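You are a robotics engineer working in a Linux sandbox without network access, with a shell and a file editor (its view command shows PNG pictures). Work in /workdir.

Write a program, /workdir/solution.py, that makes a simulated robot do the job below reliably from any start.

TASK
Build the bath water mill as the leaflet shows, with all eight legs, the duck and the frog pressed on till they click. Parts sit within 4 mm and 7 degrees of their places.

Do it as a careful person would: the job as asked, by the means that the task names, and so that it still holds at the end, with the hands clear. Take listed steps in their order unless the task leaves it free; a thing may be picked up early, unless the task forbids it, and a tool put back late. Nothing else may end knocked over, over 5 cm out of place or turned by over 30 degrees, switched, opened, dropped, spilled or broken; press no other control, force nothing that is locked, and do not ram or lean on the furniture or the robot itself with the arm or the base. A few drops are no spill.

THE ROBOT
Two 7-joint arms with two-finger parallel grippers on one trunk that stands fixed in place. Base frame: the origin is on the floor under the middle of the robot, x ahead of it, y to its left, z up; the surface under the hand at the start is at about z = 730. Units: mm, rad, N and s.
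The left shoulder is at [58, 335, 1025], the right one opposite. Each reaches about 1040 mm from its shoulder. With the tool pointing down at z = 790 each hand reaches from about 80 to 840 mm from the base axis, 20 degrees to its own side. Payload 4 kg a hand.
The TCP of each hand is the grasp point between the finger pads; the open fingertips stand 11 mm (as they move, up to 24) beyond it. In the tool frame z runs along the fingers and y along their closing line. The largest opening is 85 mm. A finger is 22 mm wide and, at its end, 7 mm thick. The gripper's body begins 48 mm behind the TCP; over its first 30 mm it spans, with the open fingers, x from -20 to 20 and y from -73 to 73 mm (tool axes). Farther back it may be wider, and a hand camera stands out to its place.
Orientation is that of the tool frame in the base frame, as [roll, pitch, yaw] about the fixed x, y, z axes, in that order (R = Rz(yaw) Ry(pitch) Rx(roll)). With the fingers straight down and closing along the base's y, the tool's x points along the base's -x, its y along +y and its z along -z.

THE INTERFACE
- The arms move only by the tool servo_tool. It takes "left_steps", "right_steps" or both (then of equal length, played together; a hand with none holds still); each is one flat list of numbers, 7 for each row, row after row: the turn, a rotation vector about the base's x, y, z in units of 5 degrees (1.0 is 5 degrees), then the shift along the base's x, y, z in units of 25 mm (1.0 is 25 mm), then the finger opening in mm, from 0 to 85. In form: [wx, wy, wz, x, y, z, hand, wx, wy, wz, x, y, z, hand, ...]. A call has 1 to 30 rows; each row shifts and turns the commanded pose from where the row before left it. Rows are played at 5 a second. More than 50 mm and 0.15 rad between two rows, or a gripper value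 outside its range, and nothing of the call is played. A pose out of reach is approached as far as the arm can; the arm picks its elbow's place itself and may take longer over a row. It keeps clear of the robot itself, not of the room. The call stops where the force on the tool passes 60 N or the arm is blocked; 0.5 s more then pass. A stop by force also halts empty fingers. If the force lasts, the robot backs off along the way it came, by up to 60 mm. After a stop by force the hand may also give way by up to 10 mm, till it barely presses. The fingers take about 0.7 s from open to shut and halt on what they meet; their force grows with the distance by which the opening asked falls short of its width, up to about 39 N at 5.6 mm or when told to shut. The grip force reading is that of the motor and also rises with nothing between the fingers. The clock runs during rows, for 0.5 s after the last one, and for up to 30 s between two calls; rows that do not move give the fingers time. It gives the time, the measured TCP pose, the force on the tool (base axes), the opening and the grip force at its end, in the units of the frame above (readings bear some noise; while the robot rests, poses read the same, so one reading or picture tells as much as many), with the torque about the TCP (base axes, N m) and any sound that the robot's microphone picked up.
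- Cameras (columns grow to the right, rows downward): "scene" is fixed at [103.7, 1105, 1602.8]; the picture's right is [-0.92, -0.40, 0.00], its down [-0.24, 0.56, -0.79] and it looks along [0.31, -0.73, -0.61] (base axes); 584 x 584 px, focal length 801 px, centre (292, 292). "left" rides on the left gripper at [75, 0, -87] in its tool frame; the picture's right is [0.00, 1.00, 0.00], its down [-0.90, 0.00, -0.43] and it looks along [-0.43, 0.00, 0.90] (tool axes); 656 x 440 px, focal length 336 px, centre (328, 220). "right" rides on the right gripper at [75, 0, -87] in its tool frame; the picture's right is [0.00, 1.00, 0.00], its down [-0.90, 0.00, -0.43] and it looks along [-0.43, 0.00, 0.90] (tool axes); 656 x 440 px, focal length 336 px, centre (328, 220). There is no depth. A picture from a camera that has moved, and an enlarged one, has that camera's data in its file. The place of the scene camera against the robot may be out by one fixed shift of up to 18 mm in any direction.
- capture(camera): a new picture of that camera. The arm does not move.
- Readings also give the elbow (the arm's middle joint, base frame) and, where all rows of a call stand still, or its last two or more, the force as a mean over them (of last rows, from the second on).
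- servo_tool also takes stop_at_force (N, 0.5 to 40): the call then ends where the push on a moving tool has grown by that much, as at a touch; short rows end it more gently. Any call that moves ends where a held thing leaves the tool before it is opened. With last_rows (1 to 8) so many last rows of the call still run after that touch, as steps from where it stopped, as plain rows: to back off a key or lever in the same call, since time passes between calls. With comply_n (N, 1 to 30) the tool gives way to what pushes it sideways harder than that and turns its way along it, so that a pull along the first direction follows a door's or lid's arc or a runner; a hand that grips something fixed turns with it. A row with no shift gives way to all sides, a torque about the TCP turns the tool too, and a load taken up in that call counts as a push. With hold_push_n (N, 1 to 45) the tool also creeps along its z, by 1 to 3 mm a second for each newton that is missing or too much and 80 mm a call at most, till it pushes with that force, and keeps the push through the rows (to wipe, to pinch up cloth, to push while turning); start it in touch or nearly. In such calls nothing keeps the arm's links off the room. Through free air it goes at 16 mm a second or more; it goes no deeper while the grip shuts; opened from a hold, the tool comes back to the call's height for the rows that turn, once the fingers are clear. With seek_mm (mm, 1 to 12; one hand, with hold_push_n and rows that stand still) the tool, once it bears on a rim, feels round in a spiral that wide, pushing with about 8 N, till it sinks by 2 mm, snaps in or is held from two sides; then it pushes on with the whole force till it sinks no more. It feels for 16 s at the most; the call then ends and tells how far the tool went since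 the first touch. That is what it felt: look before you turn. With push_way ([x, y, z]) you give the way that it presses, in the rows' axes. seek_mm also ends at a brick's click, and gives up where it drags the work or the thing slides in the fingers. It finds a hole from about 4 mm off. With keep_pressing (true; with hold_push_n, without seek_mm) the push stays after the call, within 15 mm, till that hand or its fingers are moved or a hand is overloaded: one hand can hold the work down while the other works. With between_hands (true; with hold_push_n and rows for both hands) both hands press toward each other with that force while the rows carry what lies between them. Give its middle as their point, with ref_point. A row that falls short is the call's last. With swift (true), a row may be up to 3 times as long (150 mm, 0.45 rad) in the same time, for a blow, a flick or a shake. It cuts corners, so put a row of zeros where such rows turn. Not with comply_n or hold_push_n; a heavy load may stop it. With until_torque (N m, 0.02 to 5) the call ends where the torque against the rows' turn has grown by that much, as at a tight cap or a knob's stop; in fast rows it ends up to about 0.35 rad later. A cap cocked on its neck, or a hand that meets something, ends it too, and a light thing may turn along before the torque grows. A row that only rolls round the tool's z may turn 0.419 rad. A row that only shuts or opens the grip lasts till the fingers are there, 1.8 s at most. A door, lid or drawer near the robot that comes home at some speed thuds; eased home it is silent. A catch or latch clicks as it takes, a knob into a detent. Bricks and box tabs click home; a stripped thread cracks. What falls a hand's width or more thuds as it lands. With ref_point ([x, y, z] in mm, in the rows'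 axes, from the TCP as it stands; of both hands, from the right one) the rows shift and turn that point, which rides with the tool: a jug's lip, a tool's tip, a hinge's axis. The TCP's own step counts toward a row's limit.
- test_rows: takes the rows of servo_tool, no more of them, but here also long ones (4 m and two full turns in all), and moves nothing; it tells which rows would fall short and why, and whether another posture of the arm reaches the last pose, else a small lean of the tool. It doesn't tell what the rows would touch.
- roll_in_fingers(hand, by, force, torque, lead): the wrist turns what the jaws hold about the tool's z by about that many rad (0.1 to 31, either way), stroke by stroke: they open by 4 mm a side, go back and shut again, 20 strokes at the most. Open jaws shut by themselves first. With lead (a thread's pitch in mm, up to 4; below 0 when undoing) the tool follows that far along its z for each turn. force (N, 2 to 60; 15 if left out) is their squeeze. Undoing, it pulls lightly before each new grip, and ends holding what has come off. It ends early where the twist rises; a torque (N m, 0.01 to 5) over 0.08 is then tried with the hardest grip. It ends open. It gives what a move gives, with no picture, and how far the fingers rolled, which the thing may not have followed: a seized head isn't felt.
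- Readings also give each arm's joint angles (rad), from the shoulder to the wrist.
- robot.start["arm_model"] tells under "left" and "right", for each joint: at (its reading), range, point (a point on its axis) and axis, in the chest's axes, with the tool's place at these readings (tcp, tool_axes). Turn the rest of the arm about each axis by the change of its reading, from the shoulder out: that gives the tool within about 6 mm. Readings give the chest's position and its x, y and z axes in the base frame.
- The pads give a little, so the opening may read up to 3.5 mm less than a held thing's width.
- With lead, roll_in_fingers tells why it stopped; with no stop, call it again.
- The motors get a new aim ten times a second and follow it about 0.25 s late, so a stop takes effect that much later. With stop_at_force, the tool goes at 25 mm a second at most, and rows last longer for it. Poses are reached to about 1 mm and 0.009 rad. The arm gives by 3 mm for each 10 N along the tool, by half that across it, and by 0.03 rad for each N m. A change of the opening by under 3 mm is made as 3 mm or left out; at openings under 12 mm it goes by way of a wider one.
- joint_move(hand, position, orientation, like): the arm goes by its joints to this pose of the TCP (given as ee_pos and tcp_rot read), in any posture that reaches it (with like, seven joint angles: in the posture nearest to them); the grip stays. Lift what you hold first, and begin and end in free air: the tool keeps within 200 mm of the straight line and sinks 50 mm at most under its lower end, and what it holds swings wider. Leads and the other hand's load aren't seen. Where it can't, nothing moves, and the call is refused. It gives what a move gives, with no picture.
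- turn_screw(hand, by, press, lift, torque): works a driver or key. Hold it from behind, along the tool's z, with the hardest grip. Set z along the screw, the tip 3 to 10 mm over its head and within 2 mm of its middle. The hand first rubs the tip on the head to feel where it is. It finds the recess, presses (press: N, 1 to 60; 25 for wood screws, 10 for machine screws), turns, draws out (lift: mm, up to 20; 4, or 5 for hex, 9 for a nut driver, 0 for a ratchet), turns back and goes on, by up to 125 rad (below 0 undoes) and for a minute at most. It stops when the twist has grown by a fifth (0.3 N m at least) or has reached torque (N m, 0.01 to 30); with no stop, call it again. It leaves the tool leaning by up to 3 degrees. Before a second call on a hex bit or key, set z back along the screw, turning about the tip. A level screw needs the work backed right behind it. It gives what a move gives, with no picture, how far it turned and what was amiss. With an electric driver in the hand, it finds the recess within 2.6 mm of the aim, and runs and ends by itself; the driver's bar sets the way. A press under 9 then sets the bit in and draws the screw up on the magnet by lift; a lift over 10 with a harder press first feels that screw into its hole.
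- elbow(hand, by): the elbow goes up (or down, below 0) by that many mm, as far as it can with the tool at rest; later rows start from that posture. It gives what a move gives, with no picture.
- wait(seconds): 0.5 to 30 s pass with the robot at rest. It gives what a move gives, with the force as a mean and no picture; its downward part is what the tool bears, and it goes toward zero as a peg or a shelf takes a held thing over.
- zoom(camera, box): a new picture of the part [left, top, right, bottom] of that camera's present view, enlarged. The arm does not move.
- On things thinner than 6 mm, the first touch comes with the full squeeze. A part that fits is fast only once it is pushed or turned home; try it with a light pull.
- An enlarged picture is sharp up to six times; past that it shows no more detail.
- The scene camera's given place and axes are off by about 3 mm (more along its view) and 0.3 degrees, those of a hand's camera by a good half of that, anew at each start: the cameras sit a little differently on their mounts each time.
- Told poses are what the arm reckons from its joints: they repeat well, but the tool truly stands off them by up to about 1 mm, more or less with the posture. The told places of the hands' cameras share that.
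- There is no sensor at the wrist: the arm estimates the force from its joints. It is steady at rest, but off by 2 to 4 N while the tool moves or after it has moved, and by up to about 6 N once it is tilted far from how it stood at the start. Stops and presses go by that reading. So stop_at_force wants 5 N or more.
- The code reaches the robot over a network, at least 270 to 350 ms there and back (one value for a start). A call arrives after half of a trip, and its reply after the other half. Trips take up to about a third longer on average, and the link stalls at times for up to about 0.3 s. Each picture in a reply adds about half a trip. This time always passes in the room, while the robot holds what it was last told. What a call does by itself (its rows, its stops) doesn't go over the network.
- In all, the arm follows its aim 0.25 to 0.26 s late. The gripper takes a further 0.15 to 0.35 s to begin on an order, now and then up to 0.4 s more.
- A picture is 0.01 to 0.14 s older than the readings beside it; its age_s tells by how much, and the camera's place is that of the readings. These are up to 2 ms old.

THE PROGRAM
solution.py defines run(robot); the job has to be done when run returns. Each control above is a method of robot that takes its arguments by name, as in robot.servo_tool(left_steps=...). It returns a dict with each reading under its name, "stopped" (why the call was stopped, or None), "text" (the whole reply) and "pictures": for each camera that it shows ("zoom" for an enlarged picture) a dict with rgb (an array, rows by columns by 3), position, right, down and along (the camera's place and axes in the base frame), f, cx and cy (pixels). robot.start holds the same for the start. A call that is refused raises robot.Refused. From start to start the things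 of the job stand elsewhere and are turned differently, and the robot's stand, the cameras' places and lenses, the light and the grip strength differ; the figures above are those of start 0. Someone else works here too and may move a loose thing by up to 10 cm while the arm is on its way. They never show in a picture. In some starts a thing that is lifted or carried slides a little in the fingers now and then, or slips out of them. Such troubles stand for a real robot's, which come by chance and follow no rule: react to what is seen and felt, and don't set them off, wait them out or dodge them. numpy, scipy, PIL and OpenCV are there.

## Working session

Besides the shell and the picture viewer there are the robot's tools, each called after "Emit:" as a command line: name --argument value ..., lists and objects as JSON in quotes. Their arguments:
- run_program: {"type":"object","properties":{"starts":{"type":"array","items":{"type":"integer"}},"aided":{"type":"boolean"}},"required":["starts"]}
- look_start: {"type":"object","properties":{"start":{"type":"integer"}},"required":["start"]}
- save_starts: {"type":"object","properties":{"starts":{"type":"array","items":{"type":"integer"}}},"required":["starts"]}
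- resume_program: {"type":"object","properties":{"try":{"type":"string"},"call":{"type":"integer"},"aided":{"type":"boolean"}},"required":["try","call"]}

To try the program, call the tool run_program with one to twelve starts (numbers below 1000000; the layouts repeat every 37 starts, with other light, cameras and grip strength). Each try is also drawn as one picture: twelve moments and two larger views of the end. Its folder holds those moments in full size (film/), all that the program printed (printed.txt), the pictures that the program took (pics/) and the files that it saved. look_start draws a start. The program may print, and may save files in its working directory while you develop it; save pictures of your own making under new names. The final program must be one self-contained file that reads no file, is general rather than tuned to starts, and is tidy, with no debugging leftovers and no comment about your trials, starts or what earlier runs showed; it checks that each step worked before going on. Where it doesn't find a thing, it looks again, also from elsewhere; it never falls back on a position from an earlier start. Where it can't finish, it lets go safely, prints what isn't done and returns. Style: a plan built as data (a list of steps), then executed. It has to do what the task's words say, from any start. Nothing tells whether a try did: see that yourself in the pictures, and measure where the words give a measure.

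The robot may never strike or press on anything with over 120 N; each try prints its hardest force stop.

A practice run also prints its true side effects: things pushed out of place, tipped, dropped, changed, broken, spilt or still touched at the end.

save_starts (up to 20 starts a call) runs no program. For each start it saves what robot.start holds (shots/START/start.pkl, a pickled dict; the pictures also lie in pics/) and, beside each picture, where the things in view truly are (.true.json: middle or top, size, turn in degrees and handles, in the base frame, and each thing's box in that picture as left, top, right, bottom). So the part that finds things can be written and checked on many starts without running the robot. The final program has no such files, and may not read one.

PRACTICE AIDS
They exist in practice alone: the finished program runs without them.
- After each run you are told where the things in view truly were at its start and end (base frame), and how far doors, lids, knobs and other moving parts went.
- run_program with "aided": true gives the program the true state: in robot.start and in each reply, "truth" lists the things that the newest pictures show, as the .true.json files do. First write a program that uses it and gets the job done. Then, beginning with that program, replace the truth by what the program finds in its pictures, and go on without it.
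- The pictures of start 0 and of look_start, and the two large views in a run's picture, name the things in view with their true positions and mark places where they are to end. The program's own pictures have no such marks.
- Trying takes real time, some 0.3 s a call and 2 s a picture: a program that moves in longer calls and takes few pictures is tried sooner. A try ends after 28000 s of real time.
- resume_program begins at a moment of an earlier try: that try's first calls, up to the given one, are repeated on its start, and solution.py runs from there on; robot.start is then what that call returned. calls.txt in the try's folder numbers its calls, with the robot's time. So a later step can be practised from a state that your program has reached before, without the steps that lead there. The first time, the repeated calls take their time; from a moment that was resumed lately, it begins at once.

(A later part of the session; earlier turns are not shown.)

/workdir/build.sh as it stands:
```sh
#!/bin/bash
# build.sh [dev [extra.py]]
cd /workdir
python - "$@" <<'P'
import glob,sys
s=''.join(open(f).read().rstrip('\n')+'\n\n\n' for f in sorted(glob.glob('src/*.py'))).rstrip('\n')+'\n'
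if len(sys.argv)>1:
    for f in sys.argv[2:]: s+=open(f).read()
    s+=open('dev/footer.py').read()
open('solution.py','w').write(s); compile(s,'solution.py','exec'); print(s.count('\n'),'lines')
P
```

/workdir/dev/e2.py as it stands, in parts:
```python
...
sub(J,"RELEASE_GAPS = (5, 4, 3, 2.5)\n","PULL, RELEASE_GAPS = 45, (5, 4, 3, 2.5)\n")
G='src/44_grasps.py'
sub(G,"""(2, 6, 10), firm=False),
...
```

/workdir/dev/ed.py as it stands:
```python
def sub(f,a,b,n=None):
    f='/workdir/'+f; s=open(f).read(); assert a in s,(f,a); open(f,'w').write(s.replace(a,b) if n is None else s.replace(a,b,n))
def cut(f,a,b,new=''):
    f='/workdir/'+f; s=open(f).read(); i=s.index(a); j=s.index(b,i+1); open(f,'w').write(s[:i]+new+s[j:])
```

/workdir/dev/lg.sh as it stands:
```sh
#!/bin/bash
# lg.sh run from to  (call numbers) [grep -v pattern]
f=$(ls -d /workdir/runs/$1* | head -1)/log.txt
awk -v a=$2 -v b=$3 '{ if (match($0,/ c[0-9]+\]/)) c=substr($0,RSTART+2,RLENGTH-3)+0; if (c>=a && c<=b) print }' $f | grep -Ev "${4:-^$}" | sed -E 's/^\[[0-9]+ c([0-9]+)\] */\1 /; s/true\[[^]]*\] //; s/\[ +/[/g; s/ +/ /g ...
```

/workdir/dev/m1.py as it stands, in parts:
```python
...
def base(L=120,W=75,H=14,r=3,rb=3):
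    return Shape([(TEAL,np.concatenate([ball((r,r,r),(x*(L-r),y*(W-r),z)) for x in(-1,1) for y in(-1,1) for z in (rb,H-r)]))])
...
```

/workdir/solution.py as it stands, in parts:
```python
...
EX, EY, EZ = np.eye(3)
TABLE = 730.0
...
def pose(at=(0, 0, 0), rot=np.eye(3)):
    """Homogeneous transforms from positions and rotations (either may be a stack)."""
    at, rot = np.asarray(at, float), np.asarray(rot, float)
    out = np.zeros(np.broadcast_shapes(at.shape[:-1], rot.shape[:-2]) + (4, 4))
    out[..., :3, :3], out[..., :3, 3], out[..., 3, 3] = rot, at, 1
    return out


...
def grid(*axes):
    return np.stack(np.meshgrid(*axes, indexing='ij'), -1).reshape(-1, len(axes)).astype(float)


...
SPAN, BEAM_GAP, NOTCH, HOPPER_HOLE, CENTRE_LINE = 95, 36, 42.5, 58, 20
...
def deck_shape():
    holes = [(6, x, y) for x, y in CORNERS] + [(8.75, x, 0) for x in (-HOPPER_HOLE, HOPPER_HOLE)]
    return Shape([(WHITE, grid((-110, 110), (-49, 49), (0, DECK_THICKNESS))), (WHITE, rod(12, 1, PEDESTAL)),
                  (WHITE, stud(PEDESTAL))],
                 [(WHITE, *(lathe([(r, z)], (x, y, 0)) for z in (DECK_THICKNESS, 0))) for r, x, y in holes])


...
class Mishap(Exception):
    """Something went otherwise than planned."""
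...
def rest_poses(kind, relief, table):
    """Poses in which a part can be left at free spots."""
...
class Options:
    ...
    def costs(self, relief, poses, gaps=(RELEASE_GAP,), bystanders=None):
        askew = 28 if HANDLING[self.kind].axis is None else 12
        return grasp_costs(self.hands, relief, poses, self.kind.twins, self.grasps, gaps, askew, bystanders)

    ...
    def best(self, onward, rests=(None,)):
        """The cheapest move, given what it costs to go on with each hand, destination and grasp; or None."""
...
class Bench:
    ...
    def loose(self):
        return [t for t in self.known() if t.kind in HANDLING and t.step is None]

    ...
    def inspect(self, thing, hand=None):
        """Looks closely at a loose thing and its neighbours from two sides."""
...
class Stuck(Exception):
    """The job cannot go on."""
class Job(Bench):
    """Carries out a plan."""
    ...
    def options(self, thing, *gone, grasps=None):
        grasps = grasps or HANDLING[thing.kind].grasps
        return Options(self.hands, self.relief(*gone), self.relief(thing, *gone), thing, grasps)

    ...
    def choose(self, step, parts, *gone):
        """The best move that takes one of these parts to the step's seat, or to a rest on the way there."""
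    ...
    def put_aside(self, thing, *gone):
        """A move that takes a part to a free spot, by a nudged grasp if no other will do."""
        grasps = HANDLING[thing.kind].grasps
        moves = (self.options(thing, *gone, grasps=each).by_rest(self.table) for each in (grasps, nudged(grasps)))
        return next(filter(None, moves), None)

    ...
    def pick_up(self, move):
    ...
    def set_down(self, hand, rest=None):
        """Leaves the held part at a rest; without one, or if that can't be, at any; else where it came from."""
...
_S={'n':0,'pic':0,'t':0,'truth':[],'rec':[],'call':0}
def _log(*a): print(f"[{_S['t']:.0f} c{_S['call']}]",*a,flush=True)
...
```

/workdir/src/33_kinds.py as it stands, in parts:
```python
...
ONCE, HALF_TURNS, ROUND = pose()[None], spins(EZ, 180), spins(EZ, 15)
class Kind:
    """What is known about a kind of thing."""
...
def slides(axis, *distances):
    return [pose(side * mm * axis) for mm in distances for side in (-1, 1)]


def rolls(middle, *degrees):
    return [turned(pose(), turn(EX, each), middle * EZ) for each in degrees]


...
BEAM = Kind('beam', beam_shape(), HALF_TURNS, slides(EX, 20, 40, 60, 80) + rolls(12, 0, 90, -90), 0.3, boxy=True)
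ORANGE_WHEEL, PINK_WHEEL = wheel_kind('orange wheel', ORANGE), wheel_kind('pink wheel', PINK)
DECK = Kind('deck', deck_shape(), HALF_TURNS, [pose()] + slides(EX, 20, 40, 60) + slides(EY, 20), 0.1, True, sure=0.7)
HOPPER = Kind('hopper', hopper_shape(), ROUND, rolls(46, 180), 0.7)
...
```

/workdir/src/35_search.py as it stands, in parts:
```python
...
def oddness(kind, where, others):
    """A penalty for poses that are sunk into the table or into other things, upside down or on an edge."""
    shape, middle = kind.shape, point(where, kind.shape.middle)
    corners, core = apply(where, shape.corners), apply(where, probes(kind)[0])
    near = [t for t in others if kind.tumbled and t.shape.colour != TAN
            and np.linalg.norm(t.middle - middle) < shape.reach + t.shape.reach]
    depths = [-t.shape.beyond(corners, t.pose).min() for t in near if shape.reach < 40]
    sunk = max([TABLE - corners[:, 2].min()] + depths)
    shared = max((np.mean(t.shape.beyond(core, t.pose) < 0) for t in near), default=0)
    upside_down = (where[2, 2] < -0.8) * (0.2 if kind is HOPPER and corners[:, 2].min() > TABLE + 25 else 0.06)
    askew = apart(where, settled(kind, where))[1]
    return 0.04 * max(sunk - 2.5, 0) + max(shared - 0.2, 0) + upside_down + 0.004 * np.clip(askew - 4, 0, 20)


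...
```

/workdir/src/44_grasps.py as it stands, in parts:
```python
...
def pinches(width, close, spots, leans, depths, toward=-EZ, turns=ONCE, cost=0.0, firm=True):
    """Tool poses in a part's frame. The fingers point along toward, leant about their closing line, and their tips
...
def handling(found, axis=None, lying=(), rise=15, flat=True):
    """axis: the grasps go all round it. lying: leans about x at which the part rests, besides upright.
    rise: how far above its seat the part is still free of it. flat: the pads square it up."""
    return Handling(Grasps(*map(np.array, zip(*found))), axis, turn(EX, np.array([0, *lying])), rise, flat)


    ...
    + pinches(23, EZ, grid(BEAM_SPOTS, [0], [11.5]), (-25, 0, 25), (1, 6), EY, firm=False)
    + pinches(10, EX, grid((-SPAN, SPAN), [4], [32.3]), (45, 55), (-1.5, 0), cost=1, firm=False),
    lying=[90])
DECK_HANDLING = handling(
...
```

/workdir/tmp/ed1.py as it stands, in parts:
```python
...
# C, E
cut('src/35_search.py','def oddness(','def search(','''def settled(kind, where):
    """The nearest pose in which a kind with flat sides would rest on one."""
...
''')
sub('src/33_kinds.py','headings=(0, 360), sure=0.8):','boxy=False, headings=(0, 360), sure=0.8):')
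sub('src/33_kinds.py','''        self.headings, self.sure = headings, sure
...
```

```bash
cd /workdir/dev; python3 - <<'E'
from ed import *
sub('src/44_grasps.py',"""    + pinches(10, EX, grid((-SPAN, SPAN), [4], [32.3]), (45, 55), (-1.5, 0), cost=1, firm=False),
    lying=[90])""","""    + pinches(10, EX, grid((-SPAN, SPAN), [0], [37]), (83,), (5, 7.5), firm=False),
    lying=[90, 22])  # a toppled beam is taken by a stud, and left leaning so little that it rights itself""")
sub('src/33_kinds.py',"""DECK = Kind('deck', deck_shape(), HALF_TURNS, [pose()] + slides(EX, 20, 40, 60) + slides(EY, 20), 0.1, True, sure=0.7)""",
"""DECK = Kind('deck', deck_shape(), HALF_TURNS, slides(EX, 20, 40, 60) + slides(EY, 20) + rolls(3.4, 0, 180), 0.1,
            boxy=True, sure=0.7)""")
sub('src/35_search.py',"""    upside_down = (where[2, 2] < -0.8) * (0.2 if kind is HOPPER and corners[:, 2].min() > TABLE + 25 else 0.06)
""","""    rarely_flipped = kind is DECK or (kind is HOPPER and corners[:, 2].min() > TABLE + 25)
    upside_down = (where[2, 2] < -0.8) * (0.2 if rarely_flipped else 0.06)
""")
E
cat > ../tmp/flip.py <<'E'
def _flip(s,step):
    R=_S.setdefault('rng',np.random.default_rng(int(abs(s.base.pose[:2,3].sum()*1000))))
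    _S['k']=_S.get('k',0)+1
    if _S['k']>10: raise Stuck('enough')
    beams=[t for t in s.loose() if t.kind is BEAM]
    beam=min(beams,key=lambda t:(round(t.pose[2,2]),s.options(t).picks.min()))
    s.inspect(beam)
    if beam.pose[2,2]>.8:
        # topple it: take it by the stud from the side and leave it lying
        G=handling(pinches(10, EX, grid((-SPAN, SPAN), [2], [34]), (55,), (0,1.5), firm=False)).grasps
        o=s.options(beam,grasps=G); rests=rest_poses(BEAM,o.without,s.table); rests=rests[np.abs(rests[:,2,2])<.1]
        move=o.best(o.costs(o.without,rests)[0]+R.uniform(0,6,len(rests))[:,None],rests)
        if not move: move=s.put_aside(beam)
        _log('TOPPLE')
    else:
        move=s.choose([x for x in s.plan if x.kind is BEAM][0],[beam]); _log('RIGHT')
    if not move: raise Mishap('no move')
    s.pick_up(move); s.set_down(move.hand,move.rest)
Job.advance=_flip
E
cd ..; ./build.sh dev tmp/flip.py; tail -3 solution.py
```

```text
2249 lines
    pickle.dump(_S['rec'],open('rec.pkl','wb')); pickle.dump(_S.get('states'),open('states.pkl','wb'))
    L=open('log.txt').read().split('\n')
    print(sum('DONE' in l for l in L),'done;',' '.join(l for l in L if l.startswith(('Step','Stopped','Trace','The mill')))[:300],*[l.split('TRUTH')[1] for l in L if 'TRUTH' in l],L[-2])
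```

Emit:
run_program --starts '[1,2,4,5,8,10]' --aided true

```text
start 1: the program ran to its end; ended at 649 s after 300 calls; force stops 0; side effects: none; picture: runs/039_start1/film.png
truly, at the start (base frame, mm): water mill base middle [550.0, -61.0, 744.0], turned 172.0 degrees; yellow notched beam middle [603.0, 259.0, 755.0], turned -94.0 degrees; yellow notched beam middle [668.0, 255.0, 755.0], turned -94.0 degrees; orange paddle wheel middle [600.0, -227.0, 774.0], turned -90.0 degrees; pink paddle wheel middle [600.0, -334.0, 774.0], turned -90.0 degrees; white mill deck middle [705.0, -310.0, 764.0], turned -90.0 degrees; blue mill hopper middle [425.0, -255.0, 756.0], turned 14.0 degrees; blue mill hopper middle [507.0, -311.0, 764.0], turned -5.0 degrees; red mill leg middle [457.0, 327.0, 748.0], turned -95.0 degrees; green mill leg middle [573.0, 311.0, 748.0], turned -5.0 degrees; red mill leg middle [515.0, 285.0, 748.0], turned -30.0 degrees; green mill leg middle [431.0, 292.0, 744.0], turned -70.0 degrees; red mill leg middle [492.0, 378.0, 748.0], turned 41.0 degrees; green mill leg middle [565.0, 418.0, 740.0], turned 166.0 degrees; red mill leg middle [457.0, 152.0, 748.0], turned -69.0 degrees; green mill leg middle [628.0, 116.0, 745.0], turned -28.0 degrees
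truly, at the end (base frame, mm): water mill base middle [550.0, -61.0, 744.0], turned 172.0 degrees; yellow notched beam middle [749.0, 131.0, 741.0], turned -90.0 degrees; yellow notched beam middle [471.0, 505.0, 747.0], turned -179.0 degrees; orange paddle wheel middle [600.0, -227.0, 774.0], turned -90.0 degrees; pink paddle wheel middle [600.0, -334.0, 774.0], turned -90.0 degrees; white mill deck middle [705.0, -310.0, 764.0], turned -90.0 degrees; blue mill hopper middle [425.0, -255.0, 756.0], turned 14.0 degrees; blue mill hopper middle [507.0, -311.0, 764.0], turned -5.0 degrees; red mill leg middle [457.0, 327.0, 748.0], turned -95.0 degrees; green mill leg middle [573.0, 311.0, 748.0], turned -5.0 degrees; red mill leg middle [515.0, 285.0, 748.0], turned -29.0 degrees; green mill leg middle [431.0, 291.0, 744.0], turned -69.0 degrees; red mill leg middle [492.0, 378.0, 748.0], turned 41.0 degrees; green mill leg middle [565.0, 418.0, 740.0], turned 166.0 degrees; red mill leg middle [457.0, 152.0, 748.0], turned -69.0 degrees; green mill leg middle [627.0, 116.0, 745.0], turned -28.0 degrees
0 done; Step 2: the fingers missed the beam. Step 2: no move. Step 2: no move. Stopped: enough. [649 c299] END real 495

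start 2: the program ran to its end; ended at 851 s after 372 calls; force stops 0; side effects: none; picture: runs/039_start2/film.png
truly, at the start (base frame, mm): water mill base middle [595.0, 42.0, 744.0], turned 7.0 degrees; yellow notched beam middle [627.0, 340.0, 755.0], turned -83.0 degrees; yellow notched beam middle [681.0, 343.0, 755.0], turned 92.0 degrees; orange paddle wheel middle [611.0, -184.0, 774.0], turned -100.0 degrees; pink paddle wheel middle [593.0, -290.0, 774.0], turned -100.0 degrees; white mill deck middle [701.0, -283.0, 764.0], turned -100.0 degrees; blue mill hopper middle [442.0, -122.0, 756.0], turned 77.0 degrees; blue mill hopper middle [442.0, -222.0, 764.0], turned 1.0 degrees; red mill leg middle [479.0, 314.0, 748.0], turned -32.0 degrees; green mill leg middle [545.0, 449.0, 748.0], turned 22.0 degrees; red mill leg middle [534.0, 409.0, 748.0], turned 25.0 degrees; green mill leg middle [534.0, 332.0, 749.0], turned 58.0 degrees; red mill leg middle [501.0, 466.0, 746.0], turned 45.0 degrees; green mill leg middle [465.0, 404.0, 748.0], turned -19.0 degrees; red mill leg middle [520.0, 260.0, 749.0], turned 60.0 degrees; green mill leg middle [548.0, 219.0, 749.0], turned -83.0 degrees
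truly, at the end (base frame, mm): water mill base middle [595.0, 42.0, 744.0], turned 7.0 degrees; yellow notched beam middle [459.0, -532.0, 740.0], turned 180.0 degrees; yellow notched beam middle [676.0, 253.0, 755.0], turned 150.0 degrees; orange paddle wheel middle [611.0, -184.0, 774.0], turned -100.0 degrees; pink paddle wheel middle [593.0, -290.0, 774.0], turned -100.0 degrees; white mill deck middle [701.0, -283.0, 764.0], turned -100.0 degrees; blue mill hopper middle [442.0, -122.0, 756.0], turned 77.0 degrees; blue mill hopper middle [442.0, -222.0, 764.0], turned 1.0 degrees; red mill leg middle [479.0, 314.0, 748.0], turned -32.0 degrees; green mill leg middle [545.0, 449.0, 748.0], turned 22.0 degrees; red mill leg middle [534.0, 409.0, 748.0], turned 25.0 degrees; green mill leg middle [534.0, 332.0, 749.0], turned 58.0 degrees; red mill leg middle [501.0, 466.0, 746.0], turned 45.0 degrees; green mill leg middle [465.0, 404.0, 748.0], turned -19.0 degrees; red mill leg middle [520.0, 260.0, 749.0], turned 60.0 degrees; green mill leg middle [548.0, 219.0, 749.0], turned -83.0 degrees
0 done; Step 2: the fingers missed the beam. Step 2: the beam is not where it was. Stopped: enough. [851 c371] END real 612

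start 4: the program ran to its end; ended at 963 s after 426 calls; force stops 0; side effects: none; picture: runs/039_start4/film.png
truly, at the start (base frame, mm): water mill base middle [519.0, 27.0, 744.0], turned 175.0 degrees; yellow notched beam middle [560.0, 320.0, 755.0], turned -90.0 degrees; yellow notched beam middle [625.0, 320.0, 755.0], turned -90.0 degrees; orange paddle wheel middle [585.0, -190.0, 774.0], turned -94.0 degrees; pink paddle wheel middle [577.0, -297.0, 774.0], turned -94.0 degrees; white mill deck middle [684.0, -280.0, 764.0], turned -94.0 degrees; blue mill hopper middle [427.0, -172.0, 764.0], turned 107.0 degrees; blue mill hopper middle [482.0, -274.0, 764.0], turned 82.0 degrees; red mill leg middle [554.0, 469.0, 741.0], turned 76.0 degrees; green mill leg middle [468.0, 270.0, 748.0], turned -75.0 degrees; red mill leg middle [447.0, 316.0, 748.0], turned 170.0 degrees; green mill leg middle [473.0, 366.0, 748.0], turned -167.0 degrees; red mill leg middle [516.0, 460.0, 746.0], turned 25.0 degrees; green mill leg middle [427.0, 432.0, 748.0], turned 154.0 degrees; red mill leg middle [366.0, 356.0, 740.0], turned 59.0 degrees; green mill leg middle [377.0, 432.0, 740.0], turned -72.0 degrees
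truly, at the end (base frame, mm): water mill base middle [519.0, 27.0, 744.0], turned 175.0 degrees; yellow notched beam middle [596.0, 238.0, 755.0], turned -151.0 degrees; yellow notched beam middle [408.0, -556.0, 741.0], turned 108.0 degrees; orange paddle wheel middle [585.0, -190.0, 774.0], turned -94.0 degrees; pink paddle wheel middle [577.0, -297.0, 774.0], turned -94.0 degrees; white mill deck middle [684.0, -280.0, 764.0], turned -94.0 degrees; blue mill hopper middle [427.0, -172.0, 764.0], turned 107.0 degrees; blue mill hopper middle [482.0, -274.0, 764.0], turned 82.0 degrees; red mill leg middle [554.0, 469.0, 741.0], turned 76.0 degrees; green mill leg middle [468.0, 270.0, 748.0], turned -75.0 degrees; red mill leg middle [447.0, 316.0, 748.0], turned 170.0 degrees; green mill leg middle [473.0, 366.0, 748.0], turned -167.0 degrees; red mill leg middle [515.0, 460.0, 746.0], turned 27.0 degrees; green mill leg middle [427.0, 432.0, 748.0], turned 154.0 degrees; red mill leg middle [366.0, 356.0, 740.0], turned 59.0 degrees; green mill leg middle [377.0, 432.0, 740.0], turned -72.0 degrees
0 done; Step 2: the beam slipped out. Step 2: the fingers missed the beam. Step 2: the beam slipped out. Stopped: enough. [963 c425] END real 608

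start 5: the program ran to its end; ended at 922 s after 400 calls; force stops 0; side effects: none; picture: runs/039_start5/film.png
truly, at the start (base frame, mm): water mill base middle [451.0, -32.0, 744.0], turned -146.0 degrees; yellow notched beam middle [510.0, 270.0, 755.0], turned -90.0 degrees; yellow notched beam middle [552.0, 223.0, 755.0], turned 87.0 degrees; orange paddle wheel middle [494.0, -235.0, 774.0], turned -89.0 degrees; pink paddle wheel middle [496.0, -342.0, 774.0], turned -89.0 degrees; white mill deck middle [601.0, -315.0, 764.0], turned -89.0 degrees; blue mill hopper middle [371.0, -230.0, 766.0], turned -89.0 degrees; blue mill hopper middle [332.0, -314.0, 764.0], turned 146.0 degrees; red mill leg middle [565.0, 361.0, 748.0], turned 32.0 degrees; green mill leg middle [454.0, 417.0, 742.0], turned 138.0 degrees; red mill leg middle [371.0, 295.0, 748.0], turned 26.0 degrees; green mill leg middle [413.0, 435.0, 740.0], turned 40.0 degrees; red mill leg middle [359.0, 215.0, 748.0], turned 98.0 degrees; green mill leg middle [434.0, 284.0, 748.0], turned 45.0 degrees; red mill leg middle [362.0, 154.0, 748.0], turned 26.0 degrees; green mill leg middle [308.0, 146.0, 740.0], turned 117.0 degrees
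truly, at the end (base frame, mm): water mill base middle [451.0, -32.0, 744.0], turned -146.0 degrees; yellow notched beam middle [671.0, 279.0, 741.0], turned 90.0 degrees; yellow notched beam middle [552.0, 223.0, 755.0], turned 87.0 degrees; orange paddle wheel middle [494.0, -235.0, 774.0], turned -89.0 degrees; pink paddle wheel middle [496.0, -342.0, 774.0], turned -89.0 degrees; white mill deck middle [601.0, -315.0, 764.0], turned -89.0 degrees; blue mill hopper middle [371.0, -230.0, 766.0], turned -89.0 degrees; blue mill hopper middle [332.0, -314.0, 764.0], turned 146.0 degrees; red mill leg middle [565.0, 361.0, 748.0], turned 32.0 degrees; green mill leg middle [453.0, 417.0, 742.0], turned 138.0 degrees; red mill leg middle [371.0, 295.0, 748.0], turned 26.0 degrees; green mill leg middle [413.0, 435.0, 740.0], turned 40.0 degrees; red mill leg middle [359.0, 215.0, 748.0], turned 98.0 degrees; green mill leg middle [434.0, 284.0, 748.0], turned 45.0 degrees; red mill leg middle [362.0, 154.0, 748.0], turned 26.0 degrees; green mill leg middle [308.0, 146.0, 740.0], turned 117.0 degrees
0 done; Step 2: the beam slipped out. Step 2: the fingers missed the beam. Step 2: the beam slipped out. Step 2: the fingers missed the beam. Step 2: the beam has moved. Stopped: enough. [922 c400] END real 567

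start 8: the program ran to its end; ended at 474 s after 210 calls; force stops 0; side effects: none; picture: runs/039_start8/film.png
truly, at the start (base frame, mm): water mill base middle [678.0, 91.0, 744.0], turned -33.0 degrees; yellow notched beam middle [644.0, 429.0, 755.0], turned -87.0 degrees; yellow notched beam middle [725.0, 488.0, 755.0], turned -91.0 degrees; orange paddle wheel middle [676.0, -155.0, 774.0], turned -95.0 degrees; pink paddle wheel middle [666.0, -261.0, 774.0], turned -95.0 degrees; white mill deck middle [773.0, -247.0, 764.0], turned -95.0 degrees; blue mill hopper middle [535.0, -121.0, 765.0], turned 143.0 degrees; blue mill hopper middle [546.0, -226.0, 766.0], turned -95.0 degrees; red mill leg middle [586.0, 360.0, 748.0], turned 88.0 degrees; green mill leg middle [572.0, 452.0, 748.0], turned -9.0 degrees; red mill leg middle [605.0, 518.0, 742.0], turned 19.0 degrees; green mill leg middle [522.0, 473.0, 748.0], turned 100.0 degrees; red mill leg middle [587.0, 319.0, 749.0], turned 35.0 degrees; green mill leg middle [466.0, 279.0, 741.0], turned 57.0 degrees; red mill leg middle [473.0, 393.0, 740.0], turned 106.0 degrees; green mill leg middle [472.0, 226.0, 741.0], turned -161.0 degrees
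truly, at the end (base frame, mm): water mill base middle [678.0, 91.0, 744.0], turned -33.0 degrees; yellow notched beam middle [492.0, 5.0, 747.0], turned 151.0 degrees; yellow notched beam middle [781.0, 491.0, 742.0], turned -82.0 degrees; orange paddle wheel middle [676.0, -155.0, 774.0], turned -95.0 degrees; pink paddle wheel middle [666.0, -261.0, 774.0], turned -95.0 degrees; white mill deck middle [773.0, -247.0, 764.0], turned -95.0 degrees; blue mill hopper middle [535.0, -121.0, 765.0], turned 143.0 degrees; blue mill hopper middle [546.0, -226.0, 766.0], turned -95.0 degrees; red mill leg middle [586.0, 360.0, 748.0], turned 88.0 degrees; green mill leg middle [572.0, 452.0, 748.0], turned -9.0 degrees; red mill leg middle [605.0, 518.0, 742.0], turned 19.0 degrees; green mill leg middle [522.0, 473.0, 748.0], turned 100.0 degrees; red mill leg middle [587.0, 319.0, 749.0], turned 35.0 degrees; green mill leg middle [466.0, 279.0, 741.0], turned 57.0 degrees; red mill leg middle [473.0, 393.0, 740.0], turned 106.0 degrees; green mill leg middle [472.0, 226.0, 741.0], turned -161.0 degrees
0 done; Step 2: the beam slipped out. Step 2: no move. Step 2: no move. Step 2: no move. Step 2: no move. Step 2: no move. Step 2: no move. Step 2: no move. Stopped: enough. [474 c209] END real 357

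start 10: the program ran to its end; ended at 776 s after 369 calls; force stops 0; side effects: none; picture: runs/039_start10/film.png
truly, at the start (base frame, mm): water mill base middle [472.0, 23.0, 744.0], turned 33.0 degrees; yellow notched beam middle [460.0, 320.0, 755.0], turned -90.0 degrees; yellow notched beam middle [506.0, 383.0, 755.0], turned -88.0 degrees; orange paddle wheel middle [440.0, -196.0, 774.0], turned -87.0 degrees; pink paddle wheel middle [445.0, -303.0, 774.0], turned -87.0 degrees; white mill deck middle [549.0, -273.0, 764.0], turned -87.0 degrees; blue mill hopper middle [317.0, -195.0, 766.0], turned -87.0 degrees; blue mill hopper middle [295.0, -272.0, 764.0], turned -110.0 degrees; red mill leg middle [297.0, 376.0, 746.0], turned 178.0 degrees; green mill leg middle [307.0, 431.0, 748.0], turned -29.0 degrees; red mill leg middle [438.0, 507.0, 741.0], turned -122.0 degrees; green mill leg middle [401.0, 331.0, 748.0], turned 166.0 degrees; red mill leg middle [335.0, 292.0, 768.0], turned -90.0 degrees; green mill leg middle [390.0, 292.0, 768.0], turned -90.0 degrees; red mill leg middle [266.0, 254.0, 741.0], turned 177.0 degrees; green mill leg middle [284.0, 185.0, 743.0], turned -93.0 degrees
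truly, at the end (base frame, mm): water mill base middle [472.0, 23.0, 744.0], turned 33.0 degrees; yellow notched beam middle [720.0, 345.0, 747.0], turned -3.0 degrees; yellow notched beam middle [472.0, 235.0, 755.0], turned -120.0 degrees; orange paddle wheel middle [440.0, -196.0, 774.0], turned -87.0 degrees; pink paddle wheel middle [445.0, -303.0, 774.0], turned -87.0 degrees; white mill deck middle [549.0, -273.0, 764.0], turned -87.0 degrees; blue mill hopper middle [317.0, -195.0, 766.0], turned -87.0 degrees; blue mill hopper middle [295.0, -272.0, 764.0], turned -110.0 degrees; red mill leg middle [297.0, 374.0, 746.0], turned -151.0 degrees; green mill leg middle [307.0, 431.0, 748.0], turned -29.0 degrees; red mill leg middle [438.0, 507.0, 741.0], turned -122.0 degrees; green mill leg middle [401.0, 331.0, 748.0], turned 166.0 degrees; red mill leg middle [335.0, 292.0, 768.0], turned -90.0 degrees; green mill leg middle [390.0, 292.0, 768.0], turned -90.0 degrees; red mill leg middle [266.0, 254.0, 741.0], turned 177.0 degrees; green mill leg middle [284.0, 185.0, 743.0], turned -93.0 degrees
0 done; Stopped: enough. [775 c369] END real 515
```

```bash
cd /workdir; for s in 1 2 4 5 8 10; do echo "== $s"; W=150 dev/lg.sh 039_start$s 0 2000 "STOCK|watch|via|thud|confirm|measure|inspect-refine (green|red)|let go|touch row" | sed -E 's/MOVE red leg: //; s/mv=\[[^]]*\] //; s/cost/c/' ; done | cut -c1-140 | head -230
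```

```text
== 1
37 inspect-refine beam 0.83/492 turn=1 z=[-0.01, 0.01, 1.0] d=[0.8 -1.7 0.7] tilt=0 yaw=-94.0
37 inspect-refine beam 0.86/359 turn=0 z=[-0.02, 0.0, 1.0] d=[0.7 -2 0.4] tilt=0 yaw=-94.0
37 TOPPLE
37 left beam at [668.7 253 755.4] z1.0 c 2.4 w10 gap 10.0 tilt 56 lean 55 rest ([461.0, 515.0, 741.0], 0.0)
47 shut 10.1 F [0 2 1]
57 ! left servo_tool touch row 14 [402.5 427 757 ] [-1.8 -1.3 1.1]
69 inspect-refine beam 0.85/489 turn=1 z=[0.51, -0.86, 0.01] d=[0.9 -0.3 -0.6] tilt=87 yaw=-149.0
69 RIGHT
69 left beam at [469.9 500.7 740.4] z0.0 c 8.7 w10 gap 10.0 tilt 7 lean 83 rest ([470.0, 506.0, 734.0], 0.9)
78 shut 10.1 F [-0.3 -0.4 2.2]
99 inspect-refine beam 0.82/399 turn=0 z=[-0.02, 0.01, 1.0] d=[0.9 -1.6 0.9] tilt=0 yaw=-94.0
99 TOPPLE
99 left beam at [603.9 257.4 755.9] z1.0 c 2.4 w10 gap 10.0 tilt 56 lean 55 rest ([705.0, 459.0, 741.0], 0.0)
110 shut 10.1 F [-0.1 3.1 -0.7]
114 REFUSED left joint_move it found no way there; nothing moved [0.01, 0.94, -0.7, 2.32, 2.49, 1.25, -2.61] [-0.86, 0.97, -1.02, 1.97, 1.9,
119 ! left servo_tool touch row 15 [616.1 517.1 757.5] [0 1.1 0.3]
132 inspect-refine beam 0.85/515 turn=1 z=[-0.86, -0.51, 0.01] d=[0.4 -1.3 -0.4] tilt=87 yaw=120.0
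132 RIGHT
132 left beam at [691.4 449.7 740.6] z0.0 c 8.2 w10 gap 10.0 tilt 7 lean 83 rest ([570.0, 206.0, 743.0], 0.9)
141 shut 10.1 F [-0.6 0.2 2.8]
164 inspect-refine beam 0.86/306 turn=23 z=[-0.0, 0.01, 1.0] d=[0.7 -1.7 0.8] tilt=0 yaw=180.0
164 TOPPLE
164 right beam at [570.7 206.3 755.8] z1.0 c 1.8 w10 gap 10.0 tilt 54 lean 55 rest ([585.0, 191.0, 749.0], 0.0)
177 shut 0.0 F [0.1 1.1 1.6]
Step 2: the fingers missed the beam.
191 inspect-refine beam 0.83/278 turn=3 z=[0.0, -0.0, 1.0] d=[0.5 -0.6 1.2] tilt=0 yaw=178.0
191 TOPPLE
191 left beam at [570.5 208.4 756.2] z1.0 c 2.2 w10 gap 10.0 tilt 55 lean 55 rest ([687.0, 240.0, 749.0], 0.0)
201 shut 10.1 F [0 2.1 1.4]
225 inspect-refine beam 0.86/518 turn=1 z=[-1.0, -0.02, -0.0] d=[0.6 -0.7 -0.1] tilt=87 yaw=91.0
225 RIGHT
225 left beam at [670.6 239.3 748.9] z-0.0 c 8.3 w10 gap 10.0 tilt 7 lean 83 rest ([690.0, 456.0, 734.0], 0.9)
234 shut 10.1 F [-1.2 1.8 1.1]
243 ! left servo_tool touch row 12 [594.9 458.8 777.4] [-1.6 3.4 2.8]
244 press 8 {} clicked=False at [595.1 458.9 777.4] F [-3 3.5 7.6]
257 inspect-refine beam 0.85/490 turn=22 z=[0.0, 0.0, 1.0] d=[0.9 0 0.2] tilt=0 yaw=179.0
257 TOPPLE
257 left beam at [690.9 457 747.2] z1.0 c 2.4 w10 gap 10.0 tilt 55 lean 55 rest ([767.0, 130.0, 741.0], 0.0)
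266 shut 10.1 F [-1.3 -0.6 0.4]
288 inspect-refine beam 0.73/542 turn=8 z=[-0.99, -0.0, 0.12] d=[-0.8 -1.1 1.5] tilt=87 yaw=-90.0
288 RIGHT
Step 2: no move.
295 inspect-refine beam 0.76/554 turn=1 z=[-0.99, 0.0, 0.12] d=[-0.3 -1.4 0.7] tilt=87 yaw=-90.0
295 RIGHT
Step 2: no move.
Stopped: enough.
Not done: step 2, the red leg.
Not done: step 2, the red leg.
Not done: step 2, the red leg.
Not done: step 2, the red leg.
Not done: step 3, the beam.
Not done: step 3, the beam.
Not done: step 4, the orange wheel.
Not done: step 4, the pink wheel.
Not done: step 5, the green leg.
Not done: step 5, the green leg.
Not done: step 5, the green leg.
Not done: step 5, the green leg.
Not done: step 6, the deck.
Not done: step 7, the hopper.
Not done: step 7, the hopper.
Not done: step 8, the frog.
Not done: step 8, the duck.
299 END real 495
== 2
37 inspect-refine beam 0.86/347 turn=0 z=[-0.02, -0.0, 1.0] d=[0.3 0.4 0.3] tilt=0 yaw=-83.0
37 inspect-refine beam 0.79/550 turn=1 z=[0.0, 0.0, 1.0] d=[0.1 0 1.3] tilt=0 yaw=92.0
37 TOPPLE
37 right beam at [681.1 343 756.3] z1.0 c 3.3 w10 gap 10.0 tilt 55 lean 55 rest ([443.0, -530.0, 741.0], 0.0)
50 shut 9.6 F [-1.4 -1.7 0.1]
61 ! right servo_tool touch row 15 [491 -626.1 756.6] [-0.2 0.3 2.6]
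73 inspect-refine frog 0.81/345 turn=3 z=[-0.04, -0.99, -0.15] 
73 inspect-refine beam 0.84/533 turn=1 z=[1.0, 0.01, -0.02] d=[2.6 2.9 1.3] tilt=90 yaw=90.0
73 RIGHT
73 right beam at [460.6 -529.1 742.3] z-0.0 c 8.2 w10 gap 10.0 tilt 8 lean 83 rest ([447.0, -526.0, 734.0], 0.9)
82 shut 9.9 F [-0.1 1 1 ]
92 ! right servo_tool touch row 15 [527.7 -575.5 779.5] [0.8 0.7 0.9]
106 inspect-refine beam 0.76/414 turn=2 z=[0.03, 0.0, 1.0] d=[0.2 -0.7 1.4] tilt=0 yaw=-83.0
106 TOPPLE
106 right beam at [627.2 339.3 756.4] z1.0 c 2.5 w10 gap 10.0 tilt 54 lean 55 rest ([640.0, -507.0, 741.0], 0.0)
120 shut 9.9 F [-1.6 -0.9 0.5]
125 REFUSED right joint_move it found no way there; nothing moved [0.82, 1.1, -0.53, 1.1, 1.65, 1.02, -1.83] [-0.01, 1.09, -0.56, 0.39, 1.13
142 inspect-refine frog 0.85/313 turn=2 z=[-0.06, -0.98, -0.17] 
142 inspect-refine beam 0.85/515 turn=2 z=[-0.01, 1.0, -0.03] d=[1.1 3 -0.9] tilt=90 yaw=0.0
142 RIGHT
142 right beam at [641.1 -488 740.1] z-0.0 c 8.5 w10 gap 10.0 tilt 9 lean 83 rest ([450.0, 174.0, 734.0], 0.9)
151 shut 9.9 F [-1.4 -0.2 1.2]
177 inspect-refine beam 0.88/471 turn=22 z=[0.0, 0.0, 1.0] d=[0.4 0 1 ] tilt=0 yaw=0.0
177 TOPPLE
177 left beam at [451.4 171 748 ] z1.0 c 1.8 w10 gap 10.0 tilt 55 lean 55 rest ([677.0, 370.0, 749.0], 0.0)
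187 shut 0.0 F [-0.2 -1.2 -2.8]
Step 2: the fingers missed the beam.
197 inspect-refine beam 0.00/444 turn=0 z=[-0.0, -0.0, 1.0] 
Step 2: the beam is not where it was.
244 inspect-refine frog 0.79/346 turn=2 z=[-0.04, -0.99, -0.15] 
244 inspect-refine beam 0.90/461 turn=0 z=[-0.0, -0.0, 1.0] d=[1.6 2 0.5] tilt=0 yaw=151.0
244 TOPPLE
244 right beam at [446.6 -527 747.5] z1.0 c 2.7 w10 gap 10.0 tilt 55 lean 55 rest ([697.0, 260.0, 749.0], 0.0)
254 shut 9.9 F [-0.4 -0.3 0 ]
281 inspect-refine beam 0.85/565 turn=6 z=[-0.99, 0.02, -0.11] d=[0.6 -0.2 1.4] tilt=90 yaw=-91.0
281 RIGHT
281 left beam at [682.6 257.8 749.4] z-0.1 c 12.8 w23 gap 10.0 tilt 7 lean 90 rest ([645.0, 379.0, 749.0], 0.0)
290 shut 24.8 F [1.4 0.7 -0.1]
298 ! left servo_tool touch row 15 [654.4 371.6 771.8] [1.8 1.5 -0.6]
310 inspect-refine beam 0.88/517 turn=1 z=[0.86, -0.5, -0.01] d=[0.7 0.1 0.4] tilt=90 yaw=60.0
310 RIGHT
310 left beam at [660.7 366.1 749.4] z-0.0 c 8.7 w10 gap 10.0 tilt 8 lean 83 rest ([677.0, 254.0, 742.0], 0.9)
319 shut 9.9 F [-1.6 -0.1 -0.9]
340 inspect-refine beam 0.89/470 turn=1 z=[-0.0, -0.0, 1.0] d=[0.4 -0.1 1.2] tilt=0 yaw=-4.0
340 TOPPLE
340 right beam at [500.4 138.9 748.2] z1.0 c 2.2 w10 gap 10.0 tilt 55 lean 55 rest ([460.0, -513.0, 741.0], 0.0)
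353 shut 9.6 F [1.1 -0.4 0.1]
363 ! right servo_tool touch row 15 [554 -563.3 757 ] [-0.1 0.9 0.6]
Stopped: enough.
Not done: step 2, the red leg.
Not done: step 2, the red leg.
Not done: step 2, the red leg.
Not done: step 2, the red leg.
Not done: step 3, the beam.
Not done: step 3, the beam.
Not done: step 4, the orange wheel.
Not done: step 4, the pink wheel.
Not done: step 5, the green leg.
Not done: step 5, the green leg.
Not done: step 5, the green leg.
Not done: step 5, the green leg.
Not done: step 6, the deck.
Not done: step 7, the hopper.
Not done: step 7, the hopper.
Not done: step 8, the frog.
Not done: step 8, the duck.
371 END real 612
== 4
36 inspect-refine beam 0.86/354 turn=1 z=[-0.0, 0.01, 1.0] d=[-0.1 -0.7 1.2] tilt=0 yaw=-90.0
36 inspect-refine beam 0.84/550 turn=0 z=[-0.01, 0.0, 1.0] d=[-0.2 -0.6 1.7] tilt=0 yaw=-90.0
36 TOPPLE
36 right beam at [624.8 319.4 756.7] z1.0 c 4.0 w10 gap 10.0 tilt 55 lean 55 rest ([450.0, -507.0, 741.0], 0.0)
50 shut 9.2 F [2.1 0.4 0.2]
52 ! right servo_tool stopped in row 3 (right hand): the held thing left the tool; the comma [607.5 223.7 824.6] [1.9 0.1 -0.1]
Step 2: the beam slipped out.
101 inspect-refine beam 0.88/468 turn=1 z=[0.0, -0.0, 1.0] d=[0.1 -1.6 0.8] tilt=0 yaw=-90.0
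101 inspect-refine beam 0.87/537 turn=0 z=[0.0, -0.0, 1.0] d=[0.1 -1.2 1.6] tilt=0 yaw=-91.0
101 TOPPLE
101 right beam at [628.1 319.8 756.6] z1.0 c 2.5 w10 gap 10.0 tilt 55 lean 55 rest ([679.0, -505.0, 741.0], 0.0)
116 shut 9.6 F [2.5 0.4 0.1]
139 inspect-refine beam 0.83/545 turn=4 z=[-0.52, 0.85, 0.06] d=[0.6 0.5 1.5] tilt=87 yaw=31.0
139 RIGHT
139 right beam at [671.6 -490.5 742.5] z0.1 c 12.4 w23 gap 10.0 tilt 3 lean 90 rest ([670.0, -507.0, 741.0], 0.0)
148 shut 24.0 F [0.7 0.6 -1.9]
156 ! right servo_tool touch row 15 [668.8 -495.5 761.7] [0.6 0.7 0.4]
157 press 8 {} clicked=False at [670.5 -495.8 761.5] F [-1.1 0.8 8.3]
170 inspect-refine beam 0.87/520 turn=1 z=[-0.0, 1.0, -0.0] d=[0.9 -0.6 0.5] tilt=90 yaw=0.0
170 RIGHT
170 right beam at [670.9 -490.6 741.5] z-0.0 c 8.1 w10 gap 10.0 tilt 7 lean 83 rest ([560.0, -476.0, 734.0], 0.9)
179 shut 10.0 F [0.4 0.6 -0.6]
189 ! right servo_tool touch row 13 [463.7 -476.2 776.5] [-1.9 1.5 -2.8]
190 press 8 {} clicked=False at [463.9 -476.4 776.4] F [-3.2 0.8 7.7]
205 inspect-refine beam 0.85/621 turn=1 z=[-0.01, -0.0, 1.0] d=[0.1 -1.1 1.5] tilt=0 yaw=-90.0
205 TOPPLE
205 right beam at [560.1 318.9 756.5] z1.0 c 2.7 w10 gap 10.0 tilt 55 lean 55 rest ([615.0, 239.0, 749.0], 0.0)
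219 shut 10.0 F [0.8 0.7 -0.4]
224 REFUSED right joint_move it found no way there; nothing moved [0.9, 0.86, -0.65, 1.04, 1.47, 1.36, -1.67] [0.7, 1.14, -0.88, 1.1, 1.46, 
246 inspect-refine beam 0.87/502 turn=1 z=[-0.86, -0.51, -0.02] d=[0.4 -1.9 -0.6] tilt=91 yaw=120.0
246 RIGHT
246 left beam at [599.4 228.1 747.4] z-0.0 c 8.5 w10 gap 7.0 tilt 8 lean 83 rest ([597.0, 236.0, 742.0], 0.9)
255 shut 10.0 F [-0.6 1.6 0.5]
266 ! left servo_tool touch row 13 [677.9 287.6 786 ] [-0.2 -0.3 0.3]
267 press 8 {} clicked=False at [678.9 287.5 784.5] F [0.7 -0.8 7.2]
284 inspect-refine frog 0.70/286 turn=1 z=[-0.01, 0.04, 1.0] 
284 inspect-refine beam 0.87/487 turn=22 z=[0.0, -0.0, 1.0] d=[0.3 -0.6 1.6] tilt=0 yaw=1.0
284 TOPPLE
284 right beam at [560.3 -475.6 748.6] z1.0 c 1.7 w10 gap 10.0 tilt 55 lean 55 rest ([431.0, -475.0, 741.0], 0.0)
294 shut 0.0 F [-2 0.7 -3 ]
Step 2: the fingers missed the beam.
303 inspect-refine frog 0.77/273 turn=2 z=[0.02, 0.03, 1.0] 
303 inspect-refine beam 0.90/452 turn=1 z=[0.0, 0.0, 1.0] d=[1.4 -1 1.2] tilt=0 yaw=-1.0
303 TOPPLE
303 right beam at [561.4 -474 748.2] z1.0 c 2.1 w10 gap 10.0 tilt 55 lean 55 rest ([459.0, -475.0, 741.0], 0.0)
314 shut 10.0 F [4.1 -2.8 2.3]
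324 ! right servo_tool touch row 14 [517.2 -565.2 757.4] [-1 2 -0.9]
336 inspect-refine duck 0.75/236 turn=0 z=[-0.67, 0.74, 0.09] 
336 inspect-refine frog 0.77/294 turn=1 z=[0.02, 0.04, 1.0] 
336 inspect-refine beam 0.87/509 turn=2 z=[-0.5, -0.86, 0.03] d=[-0 -0.7 0.5] tilt=87 yaw=-30.0
336 RIGHT
336 right beam at [451 -491.7 741.5] z0.0 c 8.5 w10 gap 7.0 tilt 5 lean 83 rest ([557.0, -476.0, 734.0], 0.9)
345 shut 10.0 F [0.5 1.5 -0.1]
355 ! right servo_tool touch row 13 [472.1 -431.2 778.7] [-1.8 1 -2.5]
356 press 8 {} clicked=False at [472.5 -430.5 778.5] F [-2.2 1.1 7.7]
369 inspect-refine frog 0.71/272 turn=2 z=[0.01, 0.01, 1.0] 
369 inspect-refine beam 0.87/486 turn=21 z=[0.0, 0.0, 1.0] d=[0.8 -0.3 1.6] tilt=0 yaw=150.0
369 TOPPLE
369 right beam at [556.8 -477.3 748.6] z1.0 c 3.6 w10 gap 10.0 tilt 55 lean 55 rest ([440.0, -473.0, 741.0], 0.0)
379 shut 9.6 F [-1.7 1.8 -2.6]
Step 2: the beam slipped out.
Stopped: enough.
Not done: step 2, the red leg.
Not done: step 2, the red leg.
Not done: step 2, the red leg.
Not done: step 2, the red leg.
Not done: step 3, the beam.
Not done: step 3, the beam.
Not done: step 4, the orange wheel.
Not done: step 4, the pink wheel.
Not done: step 5, the green leg.
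Not done: step 5, the green leg.
Not done: step 5, the green leg.
Not done: step 5, the green leg.
Not done: step 6, the deck.
Not done: step 7, the hopper.
Not done: step 7, the hopper.
Not done: step 8, the frog.
Not done: step 8, the duck.
425 END real 608
== 5
37 inspect-refine beam 0.84/301 turn=0 z=[-0.0, 0.0, 1.0] d=[0 1.4 0.8] tilt=0 yaw=87.0
37 inspect-refine beam 0.61/394 turn=1 z=[-0.0, 0.0, 1.0] d=[0.1 0.8 0.8] tilt=0 yaw=-90.0
37 TOPPLE
37 right beam at [510.1 270.8 755.8] z1.0 c 3.8 w10 gap 10.0 tilt 55 lean 55 rest ([765.0, -301.0, 741.0], 0.0)
52 shut 9.2 F [1.4 -2.7 -0.1]
54 ! right servo_tool stopped in row 3 (right hand): the held thing left the tool; the comma [492.9 177.7 826.2] [1.4 -1.2 -0.6]
Step 2: the beam slipped out.
103 inspect-refine beam 0.77/413 turn=1 z=[-0.0, 0.0, 1.0] d=[-0 0.3 0.7] tilt=0 yaw=87.0
103 inspect-refine beam 0.83/425 turn=0 z=[-0.0, 0.0, 1.0] d=[-0 -0.1 0.9] tilt=0 yaw=-90.0
103 TOPPLE
103 right beam at [513 273.9 755.9] z1.0 c 4.0 w10 gap 10.0 tilt 55 lean 55 rest ([765.0, -301.0, 741.0], 0.0)
118 shut 0.0 F [1.6 -2.1 2.4]
Step 2: the fingers missed the beam.
134 inspect-refine beam 0.75/339 turn=1 z=[-0.01, 0.01, 1.0] d=[0.1 0.4 0.5] tilt=0 yaw=87.0
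134 inspect-refine beam 0.83/425 turn=1 z=[-0.0, 0.0, 1.0] d=[0.2 0.1 1.3] tilt=0 yaw=-89.0
```

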